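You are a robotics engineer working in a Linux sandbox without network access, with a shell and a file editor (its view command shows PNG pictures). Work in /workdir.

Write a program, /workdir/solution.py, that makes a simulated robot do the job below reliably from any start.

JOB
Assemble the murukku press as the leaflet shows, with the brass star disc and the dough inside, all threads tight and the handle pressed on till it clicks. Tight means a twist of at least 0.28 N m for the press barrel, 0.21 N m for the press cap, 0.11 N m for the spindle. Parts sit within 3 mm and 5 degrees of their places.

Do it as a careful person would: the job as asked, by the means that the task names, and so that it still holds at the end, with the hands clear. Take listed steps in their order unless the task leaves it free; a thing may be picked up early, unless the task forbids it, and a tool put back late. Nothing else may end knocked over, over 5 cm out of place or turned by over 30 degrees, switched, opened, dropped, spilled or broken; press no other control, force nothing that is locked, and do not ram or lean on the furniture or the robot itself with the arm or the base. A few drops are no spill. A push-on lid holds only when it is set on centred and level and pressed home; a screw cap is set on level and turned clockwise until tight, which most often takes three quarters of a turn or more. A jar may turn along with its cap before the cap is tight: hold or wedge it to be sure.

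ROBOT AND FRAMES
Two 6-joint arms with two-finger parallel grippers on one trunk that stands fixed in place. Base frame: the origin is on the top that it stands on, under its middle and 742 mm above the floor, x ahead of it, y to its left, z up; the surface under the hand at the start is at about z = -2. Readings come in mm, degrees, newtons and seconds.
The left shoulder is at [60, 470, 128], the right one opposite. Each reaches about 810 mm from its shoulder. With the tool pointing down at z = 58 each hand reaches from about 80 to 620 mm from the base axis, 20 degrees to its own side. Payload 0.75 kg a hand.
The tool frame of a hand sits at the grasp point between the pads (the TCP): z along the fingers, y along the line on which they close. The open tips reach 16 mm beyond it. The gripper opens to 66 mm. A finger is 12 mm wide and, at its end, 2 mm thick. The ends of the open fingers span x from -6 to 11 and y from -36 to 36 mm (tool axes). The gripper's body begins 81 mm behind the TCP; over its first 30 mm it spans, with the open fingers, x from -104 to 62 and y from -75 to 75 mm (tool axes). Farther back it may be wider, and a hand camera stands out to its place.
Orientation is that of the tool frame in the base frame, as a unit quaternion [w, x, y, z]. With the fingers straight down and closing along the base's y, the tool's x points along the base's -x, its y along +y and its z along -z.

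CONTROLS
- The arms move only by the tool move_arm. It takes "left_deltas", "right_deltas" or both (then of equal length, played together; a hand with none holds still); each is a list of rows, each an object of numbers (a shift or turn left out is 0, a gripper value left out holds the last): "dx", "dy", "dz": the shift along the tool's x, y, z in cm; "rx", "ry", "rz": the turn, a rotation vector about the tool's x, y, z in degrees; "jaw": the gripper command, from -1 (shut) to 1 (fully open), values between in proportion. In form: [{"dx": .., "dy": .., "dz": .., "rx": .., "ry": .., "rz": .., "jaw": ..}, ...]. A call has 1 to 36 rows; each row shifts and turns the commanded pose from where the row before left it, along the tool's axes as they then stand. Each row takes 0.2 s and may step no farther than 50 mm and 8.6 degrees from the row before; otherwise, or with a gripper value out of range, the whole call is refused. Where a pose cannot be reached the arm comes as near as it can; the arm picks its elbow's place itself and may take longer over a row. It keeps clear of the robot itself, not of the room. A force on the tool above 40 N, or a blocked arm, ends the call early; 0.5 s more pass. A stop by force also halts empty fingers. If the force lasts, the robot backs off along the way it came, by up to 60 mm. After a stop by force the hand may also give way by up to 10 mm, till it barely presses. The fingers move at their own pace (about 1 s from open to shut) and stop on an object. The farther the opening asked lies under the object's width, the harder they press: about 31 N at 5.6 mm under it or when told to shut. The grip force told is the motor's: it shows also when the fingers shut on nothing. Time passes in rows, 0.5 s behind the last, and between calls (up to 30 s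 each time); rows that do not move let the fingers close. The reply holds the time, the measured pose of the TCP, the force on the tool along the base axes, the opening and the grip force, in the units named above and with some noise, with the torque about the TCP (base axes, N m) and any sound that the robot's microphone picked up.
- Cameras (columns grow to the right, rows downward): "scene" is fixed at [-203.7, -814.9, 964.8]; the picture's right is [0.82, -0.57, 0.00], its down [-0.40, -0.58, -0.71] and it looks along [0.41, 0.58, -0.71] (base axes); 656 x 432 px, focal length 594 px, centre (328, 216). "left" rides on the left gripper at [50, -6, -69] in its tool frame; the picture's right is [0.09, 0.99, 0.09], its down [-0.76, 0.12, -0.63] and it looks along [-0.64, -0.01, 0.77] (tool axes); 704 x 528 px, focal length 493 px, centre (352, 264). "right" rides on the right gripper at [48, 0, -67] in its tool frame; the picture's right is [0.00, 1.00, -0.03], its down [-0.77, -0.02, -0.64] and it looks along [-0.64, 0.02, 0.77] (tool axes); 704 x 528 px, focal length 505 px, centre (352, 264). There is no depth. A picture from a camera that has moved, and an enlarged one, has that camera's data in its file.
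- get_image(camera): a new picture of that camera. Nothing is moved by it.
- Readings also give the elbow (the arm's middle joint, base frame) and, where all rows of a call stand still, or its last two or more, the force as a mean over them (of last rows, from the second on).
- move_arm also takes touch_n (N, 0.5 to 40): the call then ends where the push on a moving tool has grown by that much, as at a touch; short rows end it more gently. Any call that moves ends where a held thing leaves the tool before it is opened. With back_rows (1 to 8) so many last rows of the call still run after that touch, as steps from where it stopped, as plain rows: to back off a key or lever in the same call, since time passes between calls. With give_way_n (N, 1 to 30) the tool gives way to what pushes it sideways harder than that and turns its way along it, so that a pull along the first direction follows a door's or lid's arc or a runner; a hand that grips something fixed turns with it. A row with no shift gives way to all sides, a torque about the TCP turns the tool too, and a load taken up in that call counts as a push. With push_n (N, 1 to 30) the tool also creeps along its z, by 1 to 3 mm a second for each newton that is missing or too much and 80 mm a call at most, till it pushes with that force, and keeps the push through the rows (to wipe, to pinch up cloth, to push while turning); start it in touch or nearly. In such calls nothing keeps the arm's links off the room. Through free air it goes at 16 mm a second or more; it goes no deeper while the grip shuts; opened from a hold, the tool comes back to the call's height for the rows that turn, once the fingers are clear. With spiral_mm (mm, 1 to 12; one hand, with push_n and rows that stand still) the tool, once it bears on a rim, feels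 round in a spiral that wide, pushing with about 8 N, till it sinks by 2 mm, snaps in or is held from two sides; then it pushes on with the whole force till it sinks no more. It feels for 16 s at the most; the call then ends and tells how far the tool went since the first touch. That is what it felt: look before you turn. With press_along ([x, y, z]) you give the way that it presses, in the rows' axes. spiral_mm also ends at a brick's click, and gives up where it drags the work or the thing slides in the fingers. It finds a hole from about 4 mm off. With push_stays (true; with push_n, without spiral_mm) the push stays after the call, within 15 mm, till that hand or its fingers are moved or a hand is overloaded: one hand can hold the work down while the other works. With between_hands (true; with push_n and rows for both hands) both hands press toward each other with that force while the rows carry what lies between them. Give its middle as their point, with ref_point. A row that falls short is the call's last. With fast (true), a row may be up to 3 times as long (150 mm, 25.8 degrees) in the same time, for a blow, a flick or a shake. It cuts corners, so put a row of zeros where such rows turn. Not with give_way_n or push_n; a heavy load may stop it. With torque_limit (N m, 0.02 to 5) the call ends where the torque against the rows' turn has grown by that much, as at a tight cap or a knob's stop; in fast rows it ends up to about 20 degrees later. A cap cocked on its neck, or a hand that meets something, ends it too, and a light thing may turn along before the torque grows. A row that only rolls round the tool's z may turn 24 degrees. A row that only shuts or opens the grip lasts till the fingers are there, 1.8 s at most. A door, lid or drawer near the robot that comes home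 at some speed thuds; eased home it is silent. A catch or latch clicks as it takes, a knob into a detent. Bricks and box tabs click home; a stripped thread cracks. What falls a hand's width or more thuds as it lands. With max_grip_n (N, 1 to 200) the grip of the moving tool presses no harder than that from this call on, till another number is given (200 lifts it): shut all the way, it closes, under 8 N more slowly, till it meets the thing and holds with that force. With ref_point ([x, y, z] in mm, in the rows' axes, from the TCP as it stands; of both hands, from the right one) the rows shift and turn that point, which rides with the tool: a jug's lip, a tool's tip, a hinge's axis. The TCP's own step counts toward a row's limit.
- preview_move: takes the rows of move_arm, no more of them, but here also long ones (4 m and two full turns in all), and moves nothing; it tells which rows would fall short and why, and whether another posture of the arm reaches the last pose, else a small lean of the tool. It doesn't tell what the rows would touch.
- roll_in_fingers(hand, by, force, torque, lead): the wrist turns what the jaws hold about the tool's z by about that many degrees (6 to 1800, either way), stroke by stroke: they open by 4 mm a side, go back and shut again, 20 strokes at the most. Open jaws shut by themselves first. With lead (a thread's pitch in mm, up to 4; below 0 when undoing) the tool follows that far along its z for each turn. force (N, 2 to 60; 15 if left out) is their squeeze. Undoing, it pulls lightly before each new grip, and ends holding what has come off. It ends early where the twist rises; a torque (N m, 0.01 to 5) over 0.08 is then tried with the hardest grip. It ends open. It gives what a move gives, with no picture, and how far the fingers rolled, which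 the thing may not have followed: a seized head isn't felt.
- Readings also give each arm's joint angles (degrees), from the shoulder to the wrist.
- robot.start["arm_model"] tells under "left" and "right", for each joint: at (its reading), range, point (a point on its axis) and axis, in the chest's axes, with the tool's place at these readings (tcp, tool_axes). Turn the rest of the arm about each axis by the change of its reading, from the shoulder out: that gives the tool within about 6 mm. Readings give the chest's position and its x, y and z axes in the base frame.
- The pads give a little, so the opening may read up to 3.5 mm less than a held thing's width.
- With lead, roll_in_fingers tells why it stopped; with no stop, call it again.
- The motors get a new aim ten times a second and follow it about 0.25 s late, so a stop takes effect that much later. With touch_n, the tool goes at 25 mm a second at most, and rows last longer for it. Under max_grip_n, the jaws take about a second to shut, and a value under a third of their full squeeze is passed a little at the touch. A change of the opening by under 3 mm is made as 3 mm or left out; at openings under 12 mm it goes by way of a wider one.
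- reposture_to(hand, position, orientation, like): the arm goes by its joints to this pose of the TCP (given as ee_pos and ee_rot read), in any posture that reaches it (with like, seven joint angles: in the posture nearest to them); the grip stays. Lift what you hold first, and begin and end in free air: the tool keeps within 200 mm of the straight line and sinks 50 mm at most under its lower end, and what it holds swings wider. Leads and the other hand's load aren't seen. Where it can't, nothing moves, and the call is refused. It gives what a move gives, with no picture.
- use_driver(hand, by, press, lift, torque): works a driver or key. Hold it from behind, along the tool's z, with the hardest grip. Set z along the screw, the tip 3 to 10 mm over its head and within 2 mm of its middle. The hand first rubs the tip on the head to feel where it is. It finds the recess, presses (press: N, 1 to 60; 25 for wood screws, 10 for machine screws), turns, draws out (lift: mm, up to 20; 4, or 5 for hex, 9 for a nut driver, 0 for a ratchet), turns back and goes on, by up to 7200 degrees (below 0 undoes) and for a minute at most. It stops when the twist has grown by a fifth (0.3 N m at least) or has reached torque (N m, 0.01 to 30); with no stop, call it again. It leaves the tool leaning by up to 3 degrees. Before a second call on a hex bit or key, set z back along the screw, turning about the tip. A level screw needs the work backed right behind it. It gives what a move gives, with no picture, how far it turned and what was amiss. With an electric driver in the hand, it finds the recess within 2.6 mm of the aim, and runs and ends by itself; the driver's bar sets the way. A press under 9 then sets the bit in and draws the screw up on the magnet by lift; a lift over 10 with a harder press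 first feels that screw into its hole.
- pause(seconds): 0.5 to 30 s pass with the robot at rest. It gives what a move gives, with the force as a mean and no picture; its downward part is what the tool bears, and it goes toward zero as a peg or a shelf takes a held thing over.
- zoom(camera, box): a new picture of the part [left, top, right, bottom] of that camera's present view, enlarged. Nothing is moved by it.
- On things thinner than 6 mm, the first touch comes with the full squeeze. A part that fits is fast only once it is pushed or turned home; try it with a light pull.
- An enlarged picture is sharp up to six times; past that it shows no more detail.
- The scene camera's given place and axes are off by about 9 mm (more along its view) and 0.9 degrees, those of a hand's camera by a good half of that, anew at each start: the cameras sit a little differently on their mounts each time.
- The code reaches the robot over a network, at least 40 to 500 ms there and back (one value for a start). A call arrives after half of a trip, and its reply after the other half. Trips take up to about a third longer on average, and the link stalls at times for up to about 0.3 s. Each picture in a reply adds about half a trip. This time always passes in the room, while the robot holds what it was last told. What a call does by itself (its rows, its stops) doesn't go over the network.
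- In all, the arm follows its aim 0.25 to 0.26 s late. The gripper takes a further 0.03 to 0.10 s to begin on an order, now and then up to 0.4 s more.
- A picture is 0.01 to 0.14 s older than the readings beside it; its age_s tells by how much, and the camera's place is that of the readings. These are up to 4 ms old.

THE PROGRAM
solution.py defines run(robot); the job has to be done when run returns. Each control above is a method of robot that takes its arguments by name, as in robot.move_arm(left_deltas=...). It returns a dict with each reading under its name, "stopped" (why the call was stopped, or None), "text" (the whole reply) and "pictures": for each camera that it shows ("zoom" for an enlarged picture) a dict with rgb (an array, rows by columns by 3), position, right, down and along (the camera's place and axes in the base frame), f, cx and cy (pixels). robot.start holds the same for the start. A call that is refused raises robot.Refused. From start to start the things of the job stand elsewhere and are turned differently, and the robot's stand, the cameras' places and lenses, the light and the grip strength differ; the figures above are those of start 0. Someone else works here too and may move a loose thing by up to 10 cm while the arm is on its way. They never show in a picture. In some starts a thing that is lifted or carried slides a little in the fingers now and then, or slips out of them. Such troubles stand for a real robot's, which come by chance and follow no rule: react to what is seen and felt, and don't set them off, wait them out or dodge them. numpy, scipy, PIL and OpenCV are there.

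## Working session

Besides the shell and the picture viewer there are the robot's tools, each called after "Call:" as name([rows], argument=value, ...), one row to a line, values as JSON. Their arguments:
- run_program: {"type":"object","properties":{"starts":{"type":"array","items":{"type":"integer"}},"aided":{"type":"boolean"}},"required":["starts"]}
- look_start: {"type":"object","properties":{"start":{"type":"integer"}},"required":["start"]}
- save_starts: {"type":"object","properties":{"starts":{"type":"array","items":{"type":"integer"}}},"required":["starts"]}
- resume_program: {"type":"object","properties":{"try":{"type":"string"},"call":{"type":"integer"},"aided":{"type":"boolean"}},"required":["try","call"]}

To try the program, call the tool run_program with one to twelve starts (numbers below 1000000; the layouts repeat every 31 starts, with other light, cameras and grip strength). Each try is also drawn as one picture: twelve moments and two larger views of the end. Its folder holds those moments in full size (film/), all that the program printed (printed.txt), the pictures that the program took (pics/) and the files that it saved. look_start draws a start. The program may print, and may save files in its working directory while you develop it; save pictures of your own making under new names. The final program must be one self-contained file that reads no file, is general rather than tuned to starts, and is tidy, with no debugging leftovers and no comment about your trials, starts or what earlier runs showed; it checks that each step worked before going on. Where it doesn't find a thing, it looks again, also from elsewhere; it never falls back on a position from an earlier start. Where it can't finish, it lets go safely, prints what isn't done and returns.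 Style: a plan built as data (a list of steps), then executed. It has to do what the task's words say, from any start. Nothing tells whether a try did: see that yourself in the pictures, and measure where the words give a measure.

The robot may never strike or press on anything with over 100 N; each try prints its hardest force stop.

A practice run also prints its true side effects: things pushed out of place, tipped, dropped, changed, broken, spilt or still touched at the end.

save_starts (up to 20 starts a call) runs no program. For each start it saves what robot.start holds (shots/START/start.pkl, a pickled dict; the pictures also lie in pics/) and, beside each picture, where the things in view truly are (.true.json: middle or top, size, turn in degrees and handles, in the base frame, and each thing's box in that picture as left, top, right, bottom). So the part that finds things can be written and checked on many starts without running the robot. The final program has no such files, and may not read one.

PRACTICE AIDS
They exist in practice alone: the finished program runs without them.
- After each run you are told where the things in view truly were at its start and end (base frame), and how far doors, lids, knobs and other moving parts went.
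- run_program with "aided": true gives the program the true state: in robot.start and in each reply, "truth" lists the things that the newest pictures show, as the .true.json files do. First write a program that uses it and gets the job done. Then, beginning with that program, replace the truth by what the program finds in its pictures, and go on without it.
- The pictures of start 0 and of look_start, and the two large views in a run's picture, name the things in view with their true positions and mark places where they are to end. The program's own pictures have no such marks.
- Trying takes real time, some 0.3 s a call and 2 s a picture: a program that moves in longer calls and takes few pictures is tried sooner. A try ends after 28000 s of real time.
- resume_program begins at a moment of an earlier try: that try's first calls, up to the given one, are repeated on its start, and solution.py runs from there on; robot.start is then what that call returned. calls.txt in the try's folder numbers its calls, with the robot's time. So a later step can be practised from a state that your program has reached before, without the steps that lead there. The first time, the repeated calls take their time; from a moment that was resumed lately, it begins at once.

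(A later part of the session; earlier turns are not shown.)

```bash
cd /workdir && cat src/b_shapes.py && cat tools/heldlib.py && diff -r tmp/src_109 src
```

```text
# -------------------------------------------------------------------- shapes
# A solid gives the edges that it shows to an eye, as (points, tangents), and
# tells which points it hides from that eye.

SKIN = 0.05


def segment(a, b, count):
    along = (np.arange(count)[:, None] + 0.8) / (count + 0.6)
    return a + along * (b - a), np.tile(unit(b - a), (count, 1))


def rounded(points, one, other, fillet, eye):
    """Where a rounded edge between faces with these normals shows, and if it is a silhouette."""
    facing_one = ((eye - points) * one).sum(1, keepdims=True)
    facing_other = ((eye - points) * other).sum(1, keepdims=True)
    silhouette = facing_one * facing_other < 0
    normal = np.where(silhouette, abs(facing_other) * one + abs(facing_one) * other, one + other)
    return points + fillet * (unit(normal) - one - other), silhouette[:, 0]


class Tube:
    """Upright tube. shows: o/O outer rim below/above, i/I inner rim, s sides."""

    def __init__(self, inner, outer, bottom, top, shows, fillet=0.0, at=(0, 0, 0)):
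        self.inner, self.outer, self.bottom, self.top = inner, outer, bottom, top
        self.shows, self.fillet, self.at = shows, fillet, np.array(at, float)

    def edges(self, eye):
        rims = {"o": (self.outer, self.bottom), "O": (self.outer, self.top),
                "i": (self.inner, self.bottom), "I": (self.inner, self.top)}
        for key, (radius, z) in rims.items():
            if key in self.shows:
                count = 64 if radius > 16 else 28
                angle = (np.arange(count) + 0.5) * 2 * np.pi / count
                out = np.c_[np.cos(angle), np.sin(angle), np.zeros(count)]
                points, tangents = self.at + radius * out + z * UP, np.cross(UP, out)
                if self.fillet and key in "oO":
                    points, silhouette = rounded(points, out, UP if key == "O" else -UP, self.fillet, eye)
                    sharp = silhouette | (self.fillet < 1)
                    points, tangents = points[sharp], tangents[sharp]
                yield points, tangents
        if "s" in self.shows:
            half = np.arccos(min(1, self.outer / (flat_distance(eye, self.at) + 1e-9))) / RAD
            count = 12 if self.top - self.bottom > 24 else 5
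            for side in (half, -half):
                foot = self.at + self.outer * toward(bearing(eye - self.at) + side)
                yield segment(foot + self.bottom * UP, foot + self.top * UP, count)

    def hides(self, points, eye):
        start, ray = points - self.at, eye - points
        rise = np.where(abs(ray[:, 2]) < 1e-9, 1e-9, ray[:, 2])
        skin = SKIN + 0.3 * self.fillet
        a = (self.bottom + skin - start[:, 2]) / rise
        b = (self.top - skin - start[:, 2]) / rise
        enter, leave = np.minimum(a, b).clip(0), np.maximum(a, b).clip(None, 1)
        start, ray = start[:, :2], ray[:, :2]
        nearest = np.clip(-(start * ray).sum(1) / ((ray ** 2).sum(1) + 1e-9), enter, leave)
        radius = [np.linalg.norm(start + t[:, None] * ray, axis=1) for t in (nearest, enter, leave)]
        return ((enter < leave) & (radius[0] < self.outer - skin)
                & (np.maximum(radius[1], radius[2]) > self.inner + SKIN))


class Prism:
    """Upright regular prism with a corner at the given bearing."""

    def __init__(self, sides, radius, bottom, top, corner):
        angles = corner + np.arange(sides) * 360 / sides
        self.corners = np.array([radius * toward(a) for a in angles])
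        self.bottom, self.top = bottom * UP, top * UP
        self.normals = np.array([toward(a + 180 / sides) for a in angles] + [UP, -UP])
        self.levels = np.r_[[radius * np.cos(np.pi / sides)] * sides, top, -bottom]

    def edges(self, eye):
        for a, b in zip(self.corners, np.roll(self.corners, 1, 0)):
            yield segment(a + self.top, b + self.top, 5)
            yield segment(a + self.bottom, b + self.bottom, 5)
            yield segment(a + self.bottom, a + self.top, 3)

    def hides(self, points, eye):
        rate = (eye - points) @ self.normals.T
        t = (self.levels - SKIN - points @ self.normals.T) / np.where(abs(rate) < 1e-9, 1e-9, rate)
        return np.where(rate < 0, t, 0).max(1).clip(0) < np.where(rate >= 0, t, 1).min(1).clip(None, 1)


class Rod:
    """Round bar between two points."""

    def __init__(self, a, b, radius):
        self.a, self.b, self.radius = np.array(a, float), np.array(b, float), radius

    def edges(self, eye):
        side = self.radius * unit(np.cross(self.b - self.a, eye - self.a))
        yield segment(self.a + side, self.b + side, 6)
        yield segment(self.a - side, self.b - side, 6)

    def hides(self, points, eye):
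        ray = unit(eye - points)[:, None]
        centres = np.linspace(self.a, self.b, 10)[None] - points[:, None]
        ahead = (centres * ray).sum(2, keepdims=True).clip(0)
        return np.linalg.norm(centres - ahead * ray, axis=2).min(1) < self.radius - 0.2


class Block:
    """Box with rounded edges."""

    def __init__(self, centre, half, fillet):
        self.centre, self.half, self.fillet = np.array(centre, float), np.array(half, float), fillet
        self.normals = np.r_[np.eye(3), -np.eye(3)]
        self.levels = np.tile(self.half, 2) - 0.3 * fillet + self.normals @ self.centre

    def edges(self, eye):
        for axis, first, second in product(range(3), (1, -1), (1, -1)):
            along, one, other = np.roll(np.eye(3), -axis, 0) * [[1], [first], [second]]
            middle, reach = self.centre + (one + other) * self.half, along * (self.half - self.fillet)
            points, tangents = segment(middle - reach, middle + reach, int(reach.sum() / 2) + 2)
            points, silhouette = rounded(points, one, other, self.fillet, eye)
            yield points[silhouette], tangents[silhouette]

    hides = Prism.hides


class Star:
    """Outline of a six-pointed opening."""

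    def __init__(self, centre, outer, inner, point):
        self.corners = np.array([centre + (inner if k % 2 else outer) * toward(point + 30 * k)
                                 for k in range(12)])

    def edges(self, eye):
        following = np.roll(self.corners, 1, 0)
        yield (self.corners + following) / 2, unit(following - self.corners)

    def hides(self, points, eye):
        return np.zeros(len(points), bool)


@dataclass(eq=False)
class Part:
    """A thing at scale 1, with its origin under its middle."""
    name: str
    round_solids: list
    other_solids: list
    period: float       # it looks the same after this turn; 0 if it is round
    radius: float
    height: float
    rest: float         # height above the table at which it is laid out
    colour: str
    patch: tuple        # radius and height of a circle on it that has this colour
    lying: tuple = ()   # height of its origin and its tilt when it has toppled, if it is tall enough for that
    faint: float = 0.0  # share of its edges that may show double, or fade into a steel tray
    warp: np.ndarray = field(default_factory=lambda: np.eye(3))

    @cached_property
    def cloud(self):
        """Points all round the part, about 8 mm apart."""
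        points = np.concatenate([points for solid in self.round_solids + self.other_solids
                                 for a in range(20, 360, 90) for points, _ in solid.edges(500 * (toward(a) + UP))])
        points = np.r_[[[0, 0, 0], [0, 0, self.height]], points]
        return points[np.unique(np.round(points / (8, 8, 4)), axis=0, return_index=True)[1]]

    def outline(self, eye, only_round=False):
        eye = np.linalg.solve(self.warp, eye)
        solids = self.round_solids + ([] if only_round else self.other_solids)
        edges = [edge for solid in solids for edge in solid.edges(eye)]
        points, tangents = (np.concatenate(column) for column in zip(*edges))
        seen = ~self.hides(points, eye)
        seen &= abs((unit(eye - points) * tangents).sum(1)) < 0.985
        return points[seen] @ self.warp.T, tangents[seen] @ self.warp.T

    def hides(self, points, eye):
        return np.any([s.hides(points, eye) for s in self.round_solids + self.other_solids], axis=0)


LEGS = (90, 210, 330)
FOOT_CIRCLE, FOOT_RADIUS = 72.1, 10.7

TRIPOD = Part(
    "tripod", [Tube(28.9, 36.0, 60.7, 76.5, "oOI"), Tube(20.95, 28.9, 60.7, 65.4, "iI")],
    [solid for leg in LEGS for solid in (
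        Tube(0, FOOT_RADIUS, 0, 7.1, "O", 0.6, FOOT_CIRCLE * toward(leg)),
        Rod(39.7 * toward(leg) + 62.2 * UP, 54.8 * toward(leg) + 55.6 * UP, 4.75),
        Rod(60.3 * toward(leg) + 47 * UP, 70.9 * toward(leg) + 12 * UP, 4.75))],
    120, 36.0, 76.5, 0.0, "brass", (32.5, 76.5), faint=0.1)
DISC = Part(
    "star disc", [Tube(0, 27.5, 0, 2.8, "O")],
    [Star(11.5 * toward(a) + 2.8 * UP, 6.8, 3.25, 0) for a in (0, 120, 240)],
    120, 27.5, 2.8, 12.2, "brass", (23.0, 2.8))
BARREL = Part(
    "barrel", [Tube(24.8, 27.95, 0, 85.2, "oOIs")], [],
    0, 28.0, 85.2, 4.0, "brass", (26.3, 85.2), lying=(28.0, 90))
DOUGH = Part(
    "dough", [Tube(0, 21.5, 0, 55, "oOs", 4.8), Tube(0, 18.5, 55, 58.0, "O")], [],
    0, 21.5, 58.0, 4.0, "dough", (12.0, 57.5), lying=(21.5, 90), faint=0.06)
PISTON = Part(
    "piston", [Tube(0, 24.2, 0, 7.1, "oO"), Tube(0, 8.9, 7.1, 21.9, "oOs")], [],
    0, 24.2, 24.0, 4.0, "brass", (17.0, 7.1))
CAP = Part(
    "cap", [Tube(0, 31.7, 0, 11.5, "oO", 0.7), Tube(5.25, 13.0, 11.5, 27.1, "I")],
    [Prism(6, 16.1, 11.5, 27.1, 30)],
    60, 32.0, 27.1, 4.0, "brass", (24.0, 11.5))
SPINDLE = Part(
    "spindle", [Tube(0, 4.85, 35, 69.2, "s"), Tube(0, 11.8, 69.2, 85.2, "oOs"),
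                Tube(0, 3.45, 85.2, 95, "s")], [],
    0, 12.0, 98.0, 4.0, "steel", (8.0, 85.2), lying=(4.85, 84.3), faint=0.12)
HANDLE = Part(
    "handle", [Tube(0, 10.7, 0, 16.9, "O")],
    [Block((33.1 * end, 0, 8.65), (22.7, 7.7, 8.65), 4.3) for end in (1, -1)],
    180, 56.0, 18.0, 4.0, "brass", (6.0, 17.5))
PARTS = (TRIPOD, DISC, BARREL, DOUGH, PISTON, CAP, SPINDLE, HANDLE)
AS_HELD = {     # what shows of these parts from close by, in the fingers
    SPINDLE: replace(SPINDLE, round_solids=[Tube(0, 4.85, 0, 35, "os"), *SPINDLE.round_solids]),
    HANDLE: replace(HANDLE, round_solids=[Tube(0, 10.8, 0, 17.5, "O", 1.7)], period=0),
}

FINGERTIP = np.array([3.2, 0.0, 16.0])      # middle of the fingers' ends, tool frame
FULL_OPENING = 66.0


def finger_section(opening, side, back):
    """Corners of a finger's cross-section so far behind its end, in the tool frame."""
    far, near = -5.0 - 0.361 * back, 5.05 + 0.196 * back
    inner, outer = -0.09 + 0.101 * back, 1.51 + 0.453 * back
    return FINGERTIP + [[x, side * (opening / 2 + y), -back]
                        for x, y in ((far, inner), (near, inner), (near, outer), (far, outer))]


def finger_outline(opening):
    edges = []
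    for side in (1, -1):
        end, root = finger_section(opening, side, 0), finger_section(opening, side, 36)
        edges += [segment(end[0], end[1], 10), segment(end[1], end[2], 2),
                  segment(end[0], root[0], 14), segment(end[2], root[2], 14)]
    return tuple(np.concatenate(column) for column in zip(*edges))


def hand_cloud(opening):
    """Points on the fingers, the camera and the gripper's body, in the tool frame."""
    fingers = [finger_section(opening, side, back) for side in (1, -1) for back in range(0, 97, 12)]
    camera = product(np.linspace(25, 80, 4), np.linspace(-31, 31, 4), [-44])
    body = product(np.linspace(-104, 62, 9), np.linspace(-75, 75, 8), [-81])
    flank = product([-104], np.linspace(-75, 75, 8), [-101, -121])
    return np.concatenate([*fingers, list(camera), list(body), list(flank)])


exec(open('/workdir/tools/ck.py').read())
H=pickle.load(open('/workdir/tmp/held.pkl','rb'))
def hpic(o):
    p=Picture(dict(json.load(open(o['f'][:-4]+'.json')),rgb=cv2.imread(o['f'])[...,::-1])); p.camera=o['cam']
    fingers=p.camera@inverse(o['mount'])
    for side in (1,-1): p.block(apply(fingers,np.r_[finger_section(o['op'],side,0),finger_section(o['op'],side,60)]))
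    return p
def hpose(foot,lean):
    z=np.r_[np.asarray(lean)*RAD,0]; z[2]=-np.sqrt(1-z@z); y=unit(np.cross(z,[-1,0,0])); return pose_from_axes(foot,[np.cross(y,z),y,z])
diff -r tmp/src_109/g_rig.py src/g_rig.py
111c111,114
<         """Look round a point for the part, or for the press that it belongs to; returns where it is."""
---
>         """Look round a point for the part, or for the press that it belongs to; returns where it is.
> 
>         A load hides much, so the other hand looks as well.
>         """
128c131,137
<         raise Missing(f"the {part.name} is not to be seen")
---
>         if not arm.load:
>             raise Missing(f"the {part.name} is not to be seen")
>         try:
>             self.employ(self.left if arm is self.right else self.right).set_opening(FULL_OPENING)
>             return self.search(self.working, part, centre)
>         finally:
>             self.employ(arm)
diff -r tmp/src_109/h_steps.py src/h_steps.py
12c12
<     CAP: Grip(16.0, 27.9, 20, range(30, 360, 60), ahead=0.5),
---
>     CAP: Grip(13.6, 27.9, 20, range(30, 360, 60), ahead=0.5),
15a16,20
> TURNING_GRIPS = {
>     BARREL: replace(GRIPS[BARREL], ahead=0.5, lean=0.0),
>     CAP: replace(GRIPS[CAP], level=16.0),
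>     SPINDLE: GRIPS[SPINDLE],
> }
113a119,122
>     def entered(landing):
>         proud = landing[2] - max(0, np.median(landings, axis=0)[2] - 0.8)
>         return proud < -joint.entry or np.hypot(*landing[:2]) < joint.off_centre - joint.taper * proud
> 
116c125
<         shift = likeliest_shift(landings)
---
>         shift = likeliest_shift([landing for landing in landings if not entered(landing)])
129d137
<         rim = max(0, np.median(landings, axis=0)[2] - 0.8)
133,134c141
<         proud = offset()[2] - rim
<         if proud < -joint.entry or np.hypot(*offset()[:2]) < joint.off_centre - joint.taper * proud:
---
>         if entered(offset()):
143c150,155
<         arm.lift(4 - offset()[2])
---
>         with suppress(Stopped):
>             arm.lift(4 - offset()[2])
>         caught_in_mouth = offset()[2] < min(2, landings[-1][2] + 0.5)
>         if caught_in_mouth:
>             arm.relax()
>             return
238,239c250
<     world, part, arm = rig.world, joint.part, rig.employ(rig.right)
<     grip = replace(GRIPS[part], ahead=0.5, lean=0.0)
---
>     world, part, grip, arm = rig.world, joint.part, TURNING_GRIPS[joint.part], rig.employ(rig.right)
diff -r tmp/src_109/i_plan.py src/i_plan.py
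6c6
< BARREL_JOINT = Joint(BARREL, TRIPOD, entry=0.3, off_centre=1.4, depth=2, loose=75.5, home=68.3, taper=2.0, play=2.5,
---
> BARREL_JOINT = Joint(BARREL, TRIPOD, entry=0.3, off_centre=1.9, depth=2, loose=75.5, home=68.3, taper=1.8, play=2.5,
```

```bash
cd /workdir && cat src/c_vision.py && cat tools/ed.py tools/ck.py
```

```text
# -------------------------------------------------------------------- vision

OPPONENT = np.array([[1 / 3, 1 / 3, 1 / 3], [0.8, 0, -0.8], [-0.4, 0.8, -0.4]], np.float32)
COLOURS = {                      # ranges of hue (degrees) and saturation
    "brass": ((15, 62), (0.38, 1.0)),
    "dough": ((12, 70), (0.15, 0.66)),
    "steel": ((0, 360), (0.0, 0.3)),
    "any": ((0, 360), (0.0, 1.0)),
}
GOOD_FIT, SURE_FIT = 0.76, 0.85  # share of a part's edges that a picture has to show
TOPPLED = 60.0                   # degrees of tilt


def sample(image, uv, border=cv2.BORDER_CONSTANT, method=cv2.INTER_LINEAR):
    uv = uv.astype(np.float32)
    return cv2.remap(image, uv[..., 0], uv[..., 1], method, borderMode=border)


class Picture:
    """A camera picture with the best present estimate of the camera's pose, and the colour that grey has in it."""

    def __init__(self, data, grey=(1, 1, 1)):
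        self.rgb = np.ascontiguousarray(data["rgb"], np.uint8)
        self.white = np.float32(255 * np.divide(grey, np.mean(grey)))
        self.f = float(data["f"])
        self.centre = np.array([data["cx"], data["cy"]], float) - 0.5
        self.camera = pose_from_axes(data["position"], [data["right"], data["down"], data["along"]])
        self.blocked = np.zeros(self.rgb.shape[:2], np.uint8)
        self._edge_maps = {}

    @cached_property
    def channels(self):
        return cv2.GaussianBlur(self.rgb.astype(np.float32), (0, 0), 0.8) @ OPPONENT.T

    @cached_property
    def hsv(self):
        return cv2.cvtColor(cv2.blur(self.rgb, (3, 3)).astype(np.float32) / self.white, cv2.COLOR_RGB2HSV)

    @cached_property
    def noise(self):
        step = self.channels[::3, 2::3][:, :200] - self.channels[::3, :-2:3][:, :200]
        return max(0.4, float(np.median(np.linalg.norm(step, axis=2))) / 2)

    def shed(self):
        """Free the memory of what was derived from the pixels."""
        self._edge_maps = {}
        for name in ("channels", "hsv"):
            vars(self).pop(name, None)

    @property
    def eye(self):
        return self.camera[:3, 3]

    def project(self, points):
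        local = (points - self.eye) @ self.camera[:3, :3]
        return self.centre + self.f * local[..., :2] / np.maximum(local[..., 2:], 1)

    def project_edges(self, points, tangents):
        uv = self.project(points)
        along = unit(self.project(points + 0.1 * tangents) - uv)
        return uv, np.c_[along[:, 1], -along[:, 0]]

    def pixels_per_mm(self, point):
        return self.f / max(20.0, (point - self.eye) @ self.camera[:3, 2])

    def edge_gradient(self, points, normals):
        """Pixels that each edge moves along its normal per mm that its point moves."""
        local = (points - self.eye) @ self.camera[:3, :3]
        rate = np.c_[normals, -(normals * local[:, :2]).sum(1) / local[:, 2]]
        return self.f / local[:, 2:] * rate @ self.camera[:3, :3].T

    def shows(self, uv):
        rows, columns = self.blocked.shape
        ok = np.all((uv > 4) & (uv < (columns - 5, rows - 5)), axis=-1)
        ok[ok] = self.blocked[uv[ok][:, 1].astype(int), uv[ok][:, 0].astype(int)] == 0
        return ok

    def block(self, points):
        """Ignore the pixels behind the convex hull of these points."""
        hull = cv2.convexHull(self.project(points).clip(-20000, 20000).astype(np.int32))
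        cv2.fillConvexPoly(self.blocked, hull, 1)
        cv2.polylines(self.blocked, [hull], True, 1, int(self.f / 50))

    def finger_colour(self):
        """The mean of the darker half of the ignored pixels."""
        pixels = self.rgb[self.blocked > 0] + 0.5
        return pixels[pixels.sum(1) <= np.median(pixels.sum(1))].mean(0)

    def agreement(self, uv, normals, blur):
        """How well edges with these normals fit the picture at uv, from -1 to 1."""
        if blur not in self._edge_maps:
            gx = cv2.Sobel(self.channels, cv2.CV_32F, 1, 0) / 8
            gy = cv2.Sobel(self.channels, cv2.CV_32F, 0, 1) / 8
            weight = (self.blocked == 0) / ((gx * gx + gy * gy).sum(2) + (5 * self.noise) ** 2)
            doubled = np.dstack([(gx * gx - gy * gy).sum(2) * weight, 2 * (gx * gy).sum(2) * weight])
            self._edge_maps[blur] = cv2.GaussianBlur(doubled.astype(np.float32), (0, 0), blur)
        x, y = normals.T
        found = sample(self._edge_maps[blur], uv)
        return found[..., 0] * (x * x - y * y) + found[..., 1] * 2 * x * y

    def nearest_edges(self, uv, normals, reach):
        """Offset along each normal to the likeliest edge, and whether there is one."""
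        steps = np.arange(-reach - 1, reach + 1.01, 0.5)
        across = uv[:, None] + steps[None, :, None] * normals[:, None]
        along = np.c_[-normals[:, 1], normals[:, 0]][:, None]
        strips = [sample(self.channels, across + shift * along, cv2.BORDER_REPLICATE, cv2.INTER_CUBIC)
                  for shift in (-1.5, 0, 1.5)]
        profile = sum(strips) / 3
        slope = np.linalg.norm(profile[:, 2:] - profile[:, :-2], axis=2)
        sideways = np.linalg.norm(strips[2] - strips[0], axis=2)[:, 2:-2] / 3
        before, here, after = slope[:, :-2], slope[:, 1:-1], slope[:, 2:]
        peak = (here >= before) & (here > after) & (here > 2.5 * self.noise) & (here > 1.8 * sideways)
        merit = peak * np.sqrt(here) * np.exp(-0.5 * (steps[2:-2] / (0.7 * reach)) ** 2)
        best = np.arange(len(uv)), merit.argmax(1)
        bend = np.minimum(before[best] - 2 * here[best] + after[best], -1e-6)
        found = merit[best] > 0
        offset = steps[2:-2][best[1]] + 0.25 * (before[best] - after[best]) / bend
        return np.where(found, offset, 0.0), found

    def has_colour(self, uv, colour):
        hue, saturation, value = np.moveaxis(sample(self.hsv, uv, method=cv2.INTER_NEAREST), -1, 0)
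        hues, saturations = COLOURS[colour]
        return ((hue >= hues[0]) & (hue <= hues[1]) & (value > 0.1 * (colour != "any"))
                & (saturation >= saturations[0]) & (saturation <= saturations[1]))


@dataclass(eq=False)
class Sighting:
    """An outline fitted to a picture."""
    picture: Picture
    pose: np.ndarray
    points: np.ndarray      # on the model, at scale 1
    uv: np.ndarray
    normals: np.ndarray
    weights: np.ndarray
    quality: float          # share of the edges in view that were found
    in_view: float          # share of the outline that is in view; a long one counts as whole sooner
    exposed: float          # the share that is not hidden


def fit_outline(picture, outline, guess, scale, spread, reaches, hidden=None):
    """Fit a pose to the picture's edges; spread is how far it may be from guess."""
    T = guess
    prior = 1 / np.square(spread)
    for reach in reaches:
        points, tangents = outline(apply(inverse(T), picture.eye) / scale)
        placed = apply(T, scale * points)
        uv, normals = picture.project_edges(placed, tangents @ T[:3, :3].T)
        exposed = ~hidden(placed) if hidden else np.ones(len(placed), bool)
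        seen = picture.shows(uv) & exposed
        if seen.sum() < 16:
            return None
        points, uv, normals = points[seen], uv[seen], normals[seen]
        offset, found = picture.nearest_edges(uv, normals, reach)
        uv = uv + offset[:, None] * normals
        slack = max(0.5, reach / 4)
        for _ in range(3):
            placed = apply(T, scale * points)
            miss = ((uv - picture.project(placed)) * normals).sum(1)
            weights = found / (1 + (miss / slack) ** 2) / (2 * slack) ** 2
            rate = picture.edge_gradient(placed, normals)
            jacobian = np.c_[rate, np.cross(placed - T[:3, 3], rate) * RAD]
            T = nudged(T, np.linalg.solve(jacobian.T @ (jacobian * weights[:, None]) + np.diag(prior),
                                          jacobian.T @ (weights * miss) + prior * difference(guess, T)))
    quality = float(np.mean(found & (abs(miss) < 2 * slack)))
    shares = np.minimum([seen.sum(), exposed.sum()], 200) / min(len(seen), 200)
    return Sighting(picture, T, points, uv, normals, weights, quality, *shares)


def fit_part(picture, part, guess, scale, spread, hidden=None, within=4.0):
    """Fit a part that lies within so many mm of guess, at any turn about its axis."""
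    density = picture.pixels_per_mm(apply(guess, scale * part.height * UP))
    fine = max(2.0, 0.7 * density)
    reaches = [max(fine, share * within * density) for share in (1, 0.75, 0.5, 0.3, 0, 0)]
    if part.period:
        rough = fit_outline(picture, lambda eye: part.outline(eye, True), guess, scale, spread,
                            reaches[:4], hidden)
        if rough is None:
            return None

        def merit(T):
            points, tangents = part.outline(apply(inverse(T), picture.eye) / scale)
            uv, normals = picture.project_edges(apply(T, scale * points), tangents @ T[:3, :3].T)
            return picture.agreement(uv[None], normals, 1.5).mean()

        guess = max((rough.pose @ spun(a) for a in np.arange(-part.period / 2, part.period / 2, 3)), key=merit)
        reaches = reaches[1:]
    return fit_outline(picture, part.outline, guess, scale, spread, reaches, hidden)


def likely_places(picture, part, guess, scale, radius, count, hidden):
    """Level shifts of guess, within radius, at which the picture resembles the part.

    A toppled part that is sought far and wide may point any way.
    """
    turns = range(0, 360, 10) if count > 1 and tilt_of(guess) > TOPPLED else [0]
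    tile = min(radius, 30.0)
    tiles = np.arange(-np.ceil((radius - tile) / 60), np.ceil((radius - tile) / 60) + 1) * 60
    patch = scale * np.array([part.patch[0] * toward(a) + part.patch[1] * UP for a in range(0, 360, 30)])
    places = []
    for x, y, turn in product(tiles, tiles, turns):
        T = nudged(guess, (x, y, 0, 0, 0, turn))
        top = apply(T, scale * part.height * UP)
        density = picture.pixels_per_mm(top)
        margin = (tile + (part.radius if count == 1 else 0)) * density
        uv = picture.project(top)
        if np.any(uv < -margin) or np.any(uv > np.array(picture.blocked.shape[::-1]) + margin):
            continue
        blur = 1.5 if density < 2.5 else 3.0
        steps = np.arange(-tile, tile + 0.01, max(0.6, 1.4 * blur / density))
        shifts = np.stack(np.meshgrid(steps, steps, [0.0]), -1).reshape(-1, 1, 3)
        uv = picture.project(apply(T, patch) + shifts)
        in_view = picture.shows(uv)
        coloured = (picture.has_colour(uv, part.colour) & in_view).sum(1)
        shifts = shifts[coloured >= np.maximum(3, 0.7 * in_view.sum(1))]
        if not len(shifts):
            continue
        points, tangents = part.outline(apply(inverse(T), picture.eye) / scale, True)
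        points, tangents = apply(T, scale * points), tangents @ T[:3, :3].T
        normals = picture.project_edges(points, tangents)[1]
        merit = picture.agreement(picture.project(points + shifts), normals, blur)
        merit = (merit * ~hidden(points)).mean(1)
        places.append((merit.max(), pose(shifts[merit.argmax(), 0]) @ T))
    chosen = []
    for _, T in sorted(places, key=lambda place: -place[0]):
        if len(chosen) < count and all(flat_distance(T[:3, 3], other[:3, 3]) > 8 for other in chosen):
            chosen.append(T)
    return chosen


def fit_camera_mount(pictures, told_mount, opening):
    """The camera's pose in the tool frame, from the fingers; they alone stay sharp in a blend of pictures."""
    picture = copy(pictures[0])
    picture.rgb = np.mean([other.rgb for other in pictures], axis=0).astype(np.uint8)
    picture.camera, picture.blocked = told_mount, np.zeros_like(picture.blocked)
    picture.shed()
    points, tangents = finger_outline(opening)
    normals = picture.project_edges(points, tangents)[1]
    sideways = np.arange(-14, 14.1, 1.0)
    shifts = np.stack(np.meshgrid(sideways, sideways, np.arange(-24, 24.1, 2.0)), -1).reshape(-1, 1, 3)
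    shifts = shifts @ told_mount[:3, :3].T
    merit = picture.agreement(picture.project(points + shifts), normals, 3.0).sum(1)
    fit = fit_outline(picture, lambda eye: (points, tangents), pose(shifts[merit.argmax(), 0]), 1.0,
                      (10, 10, 10, 0.5, 0.5, 0.5), (12, 6, 3, 2, 2))
    return inverse(fit.pose) @ told_mount if fit else told_mount


def sub(f,a,b):
    f='/workdir/'+f; s=open(f).read(); assert s.count(a)==1,(f,a,s.count(a)); open(f,'w').write(s.replace(a,b))
def between(f,a,b,new):
    f='/workdir/'+f; s=open(f).read(); i=s.index(a); j=s.index(b,i) if b else len(s); open(f,'w').write(s[:i]+new+s[j:])
exec(open('/workdir/tools/lib.py').read())
def load(f):
    f=glob.glob('/workdir/runs/'+f)[0]
    st=re.search(r'start(\d+)',f)[1]; g=f'/workdir/shots/{st}/start.pkl'; FAKE=type('R',(),dict(start=pickle.load(open(g,'rb')) if os.path.exists(g) else None))
    def im(g): return cv2.imread(g if os.path.exists(g) and g.startswith('/workdir/runs') else os.path.join(os.path.dirname(f),os.path.basename(g)),-1)
    class U(pickle.Unpickler):
        def persistent_load(s, i): return FAKE if i[0]=='robot' else im(i[1]) if i[0]=='image' else globals()[i[1]] if i[0]=='class' else next(p for p in PARTS if p.name==i[1])
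    return U(open(f,'rb')).load()[1]
from pic import pic
def replay(rig,run,n=None,f=None):
    f=f or pic(run,n); arm=rig.left if 'left' in f else rig.right
    def P(f): return Picture(dict(json.load(open(f[:-4]+'.json')),rgb=cv2.imread(f)[...,::-1]))
    p=P(f); told=p.camera@inverse(inverse(arm.home_pose)@P(f'/workdir/runs/{run}/pics/000_{arm.side}.png').camera)
    e=arm.errors; arm.errors=e*0; q=arm.joints_for(told); arm.errors=e
    if n:
        for l in open(f'/workdir/runs/{run}/log.txt'):
            m=re.match(r"   #(\d+) .*'%s_deltas.* o([\d.]+) g"%arm.side,l)
            if m and int(m[1])<n: arm.opening=float(m[2])
    arm.q=q; return arm.adopt(p,q)
def crop(im,c,h):
    c=np.clip(np.asarray(c).astype(int),h,np.array(im.shape[1::-1])-h); return im[c[1]-h:c[1]+h,c[0]-h:c[0]+h]
```

```bash
cd /workdir && cat src/g_rig.py
```

```text
# ------------------------------------------------ looking, carrying, grasping

# Views for the left hand, mirrored for the right: TCP, heading, lean ahead, lean aside.
SURVEY = [((270, 270, 230), 0, -15, 0), ((350, 330, 240), 0, -15, 0), ((300, 380, 200), 0, -15, 0),
          ((340, 340, 200), -45, 0, 0), ((320, 390, 200), -90, 0, 0), ((340, 380, 200), -135, -15, 0),
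          ((300, 300, 200), -135, -15, 0), ((255, 250, 200), -130, -15, 0), ((340, 240, 190), -130, 0, -15),
          ((300, 130, 170), -95, 8, 15), ((230, 90, 200), -40, -10, -15), ((290, 240, 170), -10, 12, 20),
          ((250, 200, 200), 100, -15, 0), ((310, 170, 200), 80, 0, 0)]
PARKED = ((280, 330, 210), -40)
CLEARANCE, BERTH = 15.0, 24.0       # kept above and beside the things on the way
TRAY_HEIGHT = 25.0
FARTHEST_VIEW = 380.0               # the leaflet stands behind the trays
NEAR = 270.0                        # parts as near as this to the camera are measured in passing
LANDMARKS = (CAP, BARREL, TRIPOD)   # the parts by which the press is best recognised
ASLANT = 50.0                       # the lean of a grip that can stand a lying part up
LEG_GRIP = Grip(42.0, 9.5, 22, [leg + 180 for leg in LEGS], behind=57.0, lean=35)
HOLDER = [radius * toward(a) + 33 * UP for radius in (8, 18) for a in range(0, 360, 30)]


def easiest(poses, cost):
    best = min(poses, key=cost)
    if cost(best) == np.inf:
        raise Failure(f"{np.round(best[:3, 3])} is out of reach")
    return best


class Rig:
    """The two arms and what they know."""

    def __init__(self, robot):
        self.left, self.right = self.arms = [Arm(robot, "left"), Arm(robot, "right")]
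        self.world = World(self.arms)
        self.room = None
        self.site = np.zeros(3)
        self.working = self.right
        self.failed_grasps = []

    def mirrored(self, arm, at, heading, ahead=0, aside=0):
        side = 1 if arm is self.left else -1
        return pointing_down(np.multiply(at, (1, side, 1)), side * heading) @ pose(turn=(side * aside, -ahead, 0))

    def employ(self, arm):
        """Let this arm work next, with the other one out of its way."""
        if self.working not in (None, arm):
            self.travel(self.working, self.mirrored(self.working, *PARKED))
        self.working = arm
        return arm

    def travel(self, arm, target):
        """Go to target, or as near above it as is clear, rising and leaning no more than the way requires."""
        headroom = self.world.headroom(BERTH, floor=self.world.table + TRAY_HEIGHT)
        cloud, droop = arm.cloud, arm.load.grip.aside / 2 if arm.load else 0

        def lowest_clear(T):
            return T[2, 3] + CLEARANCE + droop - headroom(apply(T, cloud))

        poses = [arm.tool] + arm.line_to(arm.eased(target), 25)
        heights = np.array([lowest_clear(arm.eased(at_height(T, lowest_clear(T)))) for T in poses])
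        for end in (0, -1):
            heights[end] = max(heights[end], poses[end][2, 3])
        heights = np.minimum(np.maximum.accumulate(heights), np.maximum.accumulate(heights[::-1])[::-1])
        path = poses[:1]
        for T, height in zip(poses[1:] + poses[-1:], np.r_[np.maximum(heights[:-1], heights[1:]), heights[-1]]):
            climb = np.linspace(path[-1][2, 3], height, int(np.ceil(abs(height - path[-1][2, 3]) / 12 - 0.2)) + 1)
            path += [at_height(path[-1], z) for z in climb[1:]] + [at_height(T, height)]
        arm.follow([arm.eased(T) for T in path[1:]])

    def vantage(self, arm, part, T):
        """A pose near T and no lower, from which the camera sees the part past fingers and load."""
        placed, scale = self.world.current[part].pose, self.world.scale
        frame = arm.adopt(copy(arm.first_picture), arm.q)
        hidden = self.world.hider(frame, part)
        if arm.load:
            frame.block(apply(arm.tool, arm.load.cloud))

        def merit(view):
            frame.camera = view @ arm.camera_mount
            points = part.outline(apply(inverse(placed), frame.eye) / scale, True)[0] * scale
            in_view = frame.shows(frame.project(apply(placed, points * (1.1, 1.1, 1))))
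            exposed = ~hidden(apply(placed, points))
            detour = np.linalg.norm(view[:3, 3] - T[:3, 3]) + 0.3 * flat_distance(view[:3, 3], arm.tool[:3, 3])
            return np.mean(in_view & exposed) / max(0.6, exposed.mean()) - detour / 600

        best = -np.inf, T
        for turn in (0, -65, 65):
            turned = nudged(T, (0, 0, 0, 0, 0, turn))
            ahead, aside = toward(heading_of(turned)), toward(heading_of(turned) + 90)
            for x, y, z in product(range(-20, 121, 20), range(-150, 151, 25), (0, 35, 70)):
                view = arm.eased(pose(y * aside - x * ahead + z * UP) @ turned)
                if (score := merit(view)) > best[0] and self.may_go(arm, view):
                    best = score, view
            if best[0] > 0.5 or not arm.load:
                break
        return best[1]

    @staticmethod
    def may_go(arm, T):
        return flat_distance(T[:3, 3], (0, 0)) > MAST_BERTH - 10 and arm.reaches(T)

    def find(self, arm, part, T):
        """Look at the part from near T, and round about if it is not there; returns where it is."""
        world = self.world
        self.travel(arm, self.vantage(arm, part, T))
        if part in world.observe(arm.look(), [part], NEAR):
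            return world.current[part].at
        return self.search(arm, part, world.current[part].at)

    def search(self, arm, part, centre):
        """Look round a point for the part, or for the press that it belongs to; returns where it is.

        A load hides much, so the other hand looks as well.
        """
        world = self.world
        press = world.mounted if part in world.mounted else {}
        landmark = next((other for other in LANDMARKS if other in press and other is not part), None)
        tops = [world.top_of(other)[2] + FINGERTIP[2] + CLEARANCE + 10 for other in press]
        out, height = arm.outward(centre), max(arm.tool[2, 3], world.table + 170, *tops)
        self.travel(arm, at_height(arm.tool, height))
        places = [centre] + [centre + 110 * toward(out + a) for a in (90, -90, 180, 0)]
        for place, turn in product(places, (0, 70, -70)):
            view = arm.eased(at_height(pointing_down(place - 110 * toward(out + turn), out + turn), height))
            if self.may_go(arm, view) and view[0, 3] < FARTHEST_VIEW and tilt_of(view) > 155:
                self.travel(arm, view)
                seen = world.observe(arm.look(), [part, landmark], NEAR)
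                if part in seen:
                    return world.current[part].at
                if landmark in seen and flat_distance(world.current[landmark].at, centre) > 12:
                    return world.current[landmark].at
        if not arm.load:
            raise Missing(f"the {part.name} is not to be seen")
        try:
            self.employ(self.left if arm is self.right else self.right).set_opening(FULL_OPENING)
            return self.search(self.working, part, centre)
        finally:
            self.employ(arm)

    def awkwardness(self, arm, part):
        """A cost of tool poses at the part; it is low for untried ones with level jaws, room and little effort."""
        world, cloud = self.world, arm.cloud
        headrooms = {berth: world.headroom(berth, but=part) for berth in np.arange(CELL, BERTH + 1, CELL)}
        clearance = world.headroom(CELL, but=part, floor=world.table)

        def cost(T):
            hand = apply(T, cloud)
            overlap = 0 if part in world.mounted else max(0, -clearance(hand), 2 * (8 - mast_gap(hand)))
            cramp = CELL * sum(room(hand) < berth for berth, room in headrooms.items())
            tried = sum((T[:3, 0] @ failed[:3, 0]) ** 8 for failed in self.failed_grasps)
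            return arm.effort(T) + cramp + 5 * overlap + 150 * abs(T[2, 1]) - 8 * T[2, 0] + 30 * tried
        return cost

    def grasp_pose(self, arm, part, grip):
        """A toppled part is taken aslant from its top's side, so that it can be stood up, or failing that anyhow."""
        seen, cost = self.world.current[part], self.awkwardness(arm, part)
        grips = map(grip.aslant, (ASLANT, -ASLANT, -65, 90, -90, 125, -125)) if seen.toppled else [grip]
        poses = [T for option in grips for T in option.tool_poses(seen.pose, self.world.scale)]
        return easiest(poses, lambda T: cost(T) + 90 * (T[:3, 2] @ seen.pose[:3, 2] > -0.1))

    def hover(self, arm, part, T):
        """Go above T, and make sure that the part is still there."""
        self.travel(arm, T)
        if self.world.misses(arm.look(), part):
            if part in self.world.mounted:
                self.world.expect_press(self.world.current[part].at)
            raise Failure(f"the {part.name} has been moved")

    def reach_round(self, arm, part, grasp, within):
        """Bring the open fingers down round a part."""
        self.hover(arm, part, grasp)
        arm.settle(at_height(grasp, arm.tool[2, 3]), within=(1.5, 3.0, 1.2))
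        arm.move(raised(grasp, 2), 6)
        if arm.tool[2, 3] < grasp[2, 3] + 12:
            arm.settle(grasp, within=within)
        if arm.tool[2, 3] > grasp[2, 3] + 4:
            raise Failure(f"the fingers do not get round the {part.name}")

    def close_on(self, arm, part, grip):
        if grip.force < 10:
            arm.set_opening(self.world.scale * grip.width - 2.5, grip.force)
        arm.set_opening(0, grip.force)
        if not grip.fits(arm.opening, self.world.scale):
            raise Failure(f"the fingers have missed the {part.name}")

    def arm_for(self, part, grip):
        """The nearest arm that can take the part to the press; the left one gets there only leaning."""
        arms = self.arms if grip.lean else [self.right]
        return min(arms, key=lambda arm: flat_distance(arm.shoulder, self.world.current[part].at))

    def locate(self, part, grip):
        """Look at the part from above until it is where it was last seen; returns the arm that can take it."""
        world = self.world
        if part in world.mounted:
            world.current[part].slack = ASKEW
        for _ in range(4):
            believed, top = world.current[part], world.top_of(part)
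            arm, at = self.employ(self.arm_for(part, grip)), believed.at
            arm.set_opening(grip.opening(world.scale))
            standing = believed.sightings and not believed.toppled
            T = self.grasp_pose(arm, part, grip) if standing else pointing_down(top, arm.outward(top))
            if flat_distance(self.find(arm, part, at_height(T, top[2] + FINGERTIP[2] + CLEARANCE + 10)), at) < 6:
                break
        return arm

    def hemmed_in(self, arm, part, grip):
        """Whether there is no room for the hand round a loose part."""
        hand = apply(self.grasp_pose(arm, part, grip), arm.cloud)
        return part not in self.world.mounted and self.world.headroom(CELL, but=part)(hand) < -20

    def take(self, arm, part, grip):
        """Grasp a part that has been located, and lift it."""
        world, placement = self.world, self.world.current[part]
        grasp = self.grasp_pose(arm, part, grip)
        self.failed_grasps.append(grasp)
        self.reach_round(arm, part, grasp, (0.7, min(1.2, part.height / 3), 0.6))
        if grip.sink:
            arm.dip(FINGERTIP, arm.tool[2, 3] - grasp[2, 3] + grip.sink, 0)
        self.close_on(arm, part, grip)
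        self.failed_grasps.clear()
        world.forget(part)
        arm.load = Load(part, grip, world.scale, inverse(arm.tool) @ placement.pose)
        arm.move(raised(arm.tool, 25), 12)

    def pick(self, part, grip):
        """Take the part, if need be after making room and standing it up; returns the arm that holds it."""
        for _ in range(5):
            arm = self.locate(part, grip)
            if self.hemmed_in(arm, part, grip):
                self.slide_press(refuge(self.world, self.room, part))
            elif self.world.current[part].toppled:
                self.take(arm, part, grip.aslant(ASLANT))
                self.put_aside(arm)
            else:
                self.take(arm, part, grip)
                return arm
        raise Failure(f"the {part.name} does not come to stand free")

    def turn_over(self, part, grip):
        """Lay the part down, and take its foot for its top from then on."""
        arm = self.pick(part, replace(grip.aslant(45), level=0.42 * part.height))
        arm.load.pose = arm.load.pose @ pose(arm.load.scale * part.height * UP, (180, 0, 0))
        self.put_aside(arm)

    def release(self, arm, grip):
        """Open the fingers; if they jam in a bore, open them higher up."""
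        opening = grip.opening(self.world.scale)
        if arm.load:
            placed = arm.tool @ arm.load.pose
            self.world.expect(arm.load.part, placed, placed[2, 3] - self.world.table, LOOSE)
            arm.load = None
        for _ in range(4):
            arm.set_opening(opening)
            if arm.opening > opening - 3:
                break
            arm.set_opening(arm.opening - 3, grip.force)
            arm.lift(4)
        arm.relax()

    def clears_table(self, arm, T):
        return tilt_of(T) > MOST_LEVEL and apply(T, hand_cloud(arm.opening))[:, 2].min() > self.world.table - 5

    def put_down(self, arm, placed):
        """Set the load down at this pose; one that could topple is measured and levelled first."""
        load = arm.load
        self.travel(arm, placed @ inverse(load.pose))
        if load.part.lying:
            arm.look()
        T = placed @ inverse(load.pose)
        if not self.clears_table(arm, T):
            raise Failure(f"the {load.part.name} has swung in the fingers")
        arm.move(raised(T, 7 if load.part.lying else 3), 6)
        if load.part.lying:
            arm.settle(T, load.foot, (3.0, 2.0, 1.0), above=5.0)
        arm.dip(load.foot, arm.tool[2, 3] - T[2, 3], 0)
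        self.release(arm, load.grip)

    def put_aside(self, arm):
        """Put the load on a bare part of the table: upright if the grip allows, else lying handy for a better one."""
        load, place, part = arm.load, spare_place(self.world, self.room, self.site, arm), arm.load.part
        held, regrip = spun(-bearing(load.pose[2, :3])) @ inverse(load.pose), np.eye(4)
        if part.lying and not self.clears_table(arm, pose(place) @ held):
            regrip = inverse(held) @ load.grip.aslant(ASLANT).tool_poses(np.eye(4), load.scale)[0]
            held = pose(load.scale * np.array([-part.height / 2, 0, part.lying[0]]), (0, part.lying[1], 0)) @ held
        poses, cost = [pose(place, (0, 0, a)) @ held for a in range(0, 360, 15)], self.awkwardness(arm, part)
        self.put_down(arm, easiest(poses, lambda T: cost(T) + min(200, cost(T @ regrip))) @ load.pose)

    def recover(self):
        """After a failure: stop pressing, and note a load that has slipped out."""
        arm, world = self.working, self.world
        arm.relax()
        load = arm.load
        if load and not load.grip.fits(arm.opening, world.scale):
            arm.load = None
            world.expect_dropped(load.part, apply(arm.tool, load.foot))

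    def inspect(self, part, height, axis, turns=(0,)):
        """Look at a part that should now top the press at this height; returns how much higher it is."""
        world = self.world
        world.mounted[part] = height
        world.expect_press(axis)
        for turn in turns:
            self.look_at_press(self.right, part, turn)
        return world.current[part].at[2] - world.table - world.scale * height

    def look_at_press(self, arm, part, turn=0):
        """Look at a part of the press, and follow the press if someone has moved it."""
        world = self.world
        self.employ(arm)
        for _ in range(3):
            top = max((world.top_of(other) for other in world.mounted), key=lambda point: point[2]) + CLEARANCE * UP
            believed, heading = world.current[part].at, arm.outward(top) + turn
            T = arm.load.tool_for(top, heading) if arm.load else pointing_down(top + (FINGERTIP[2] + 10) * UP, heading)
            found = self.find(arm, part, T)
            if flat_distance(found, believed) < 12:
                return
            world.expect_press(found)
        raise Failure("the press does not stay in its place")

    def press_stands_at(self, place):
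        return flat_distance(self.world.current[TRIPOD].at, place) < 20

    def slide_press(self, place):
        """Unless the press stands at this place, slide it there by a leg."""
        world = self.world
        for _ in range(4):
            if self.press_stands_at(place):
                return
            if self.working.load:
                self.put_aside(self.working)
            arm = self.employ(self.right)
            arm.set_opening(FULL_OPENING)
            stand = world.current[TRIPOD].at
            out = arm.outward(stand)
            found = self.find(arm, TRIPOD, pointing_down(stand - 110 * toward(out) + 130 * UP, out))
            if flat_distance(found, stand) < 12:
                grasps = LEG_GRIP.tool_poses(world.current[TRIPOD].pose, world.scale)
                grasp = min(grasps, key=lambda T: abs(wrapped(heading_of(T) - 100)))
                arm.set_opening(LEG_GRIP.opening(world.scale))
                self.reach_round(arm, TRIPOD, grasp, (1.5, 1.5, 1.5))
                self.close_on(arm, TRIPOD, LEG_GRIP)
                start = arm.tool
                with suppress(Stopped):
                    arm.move(pose((place - found) * (1, 1, 0)) @ start, 5, touching=True)
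                found = found + (arm.tool - start)[:3, 3]
                self.release(arm, LEG_GRIP)
            world.expect_press(found)
            self.look_at_press(arm, list(world.mounted)[-1])
        raise Failure("the press does not slide to where it should")
```

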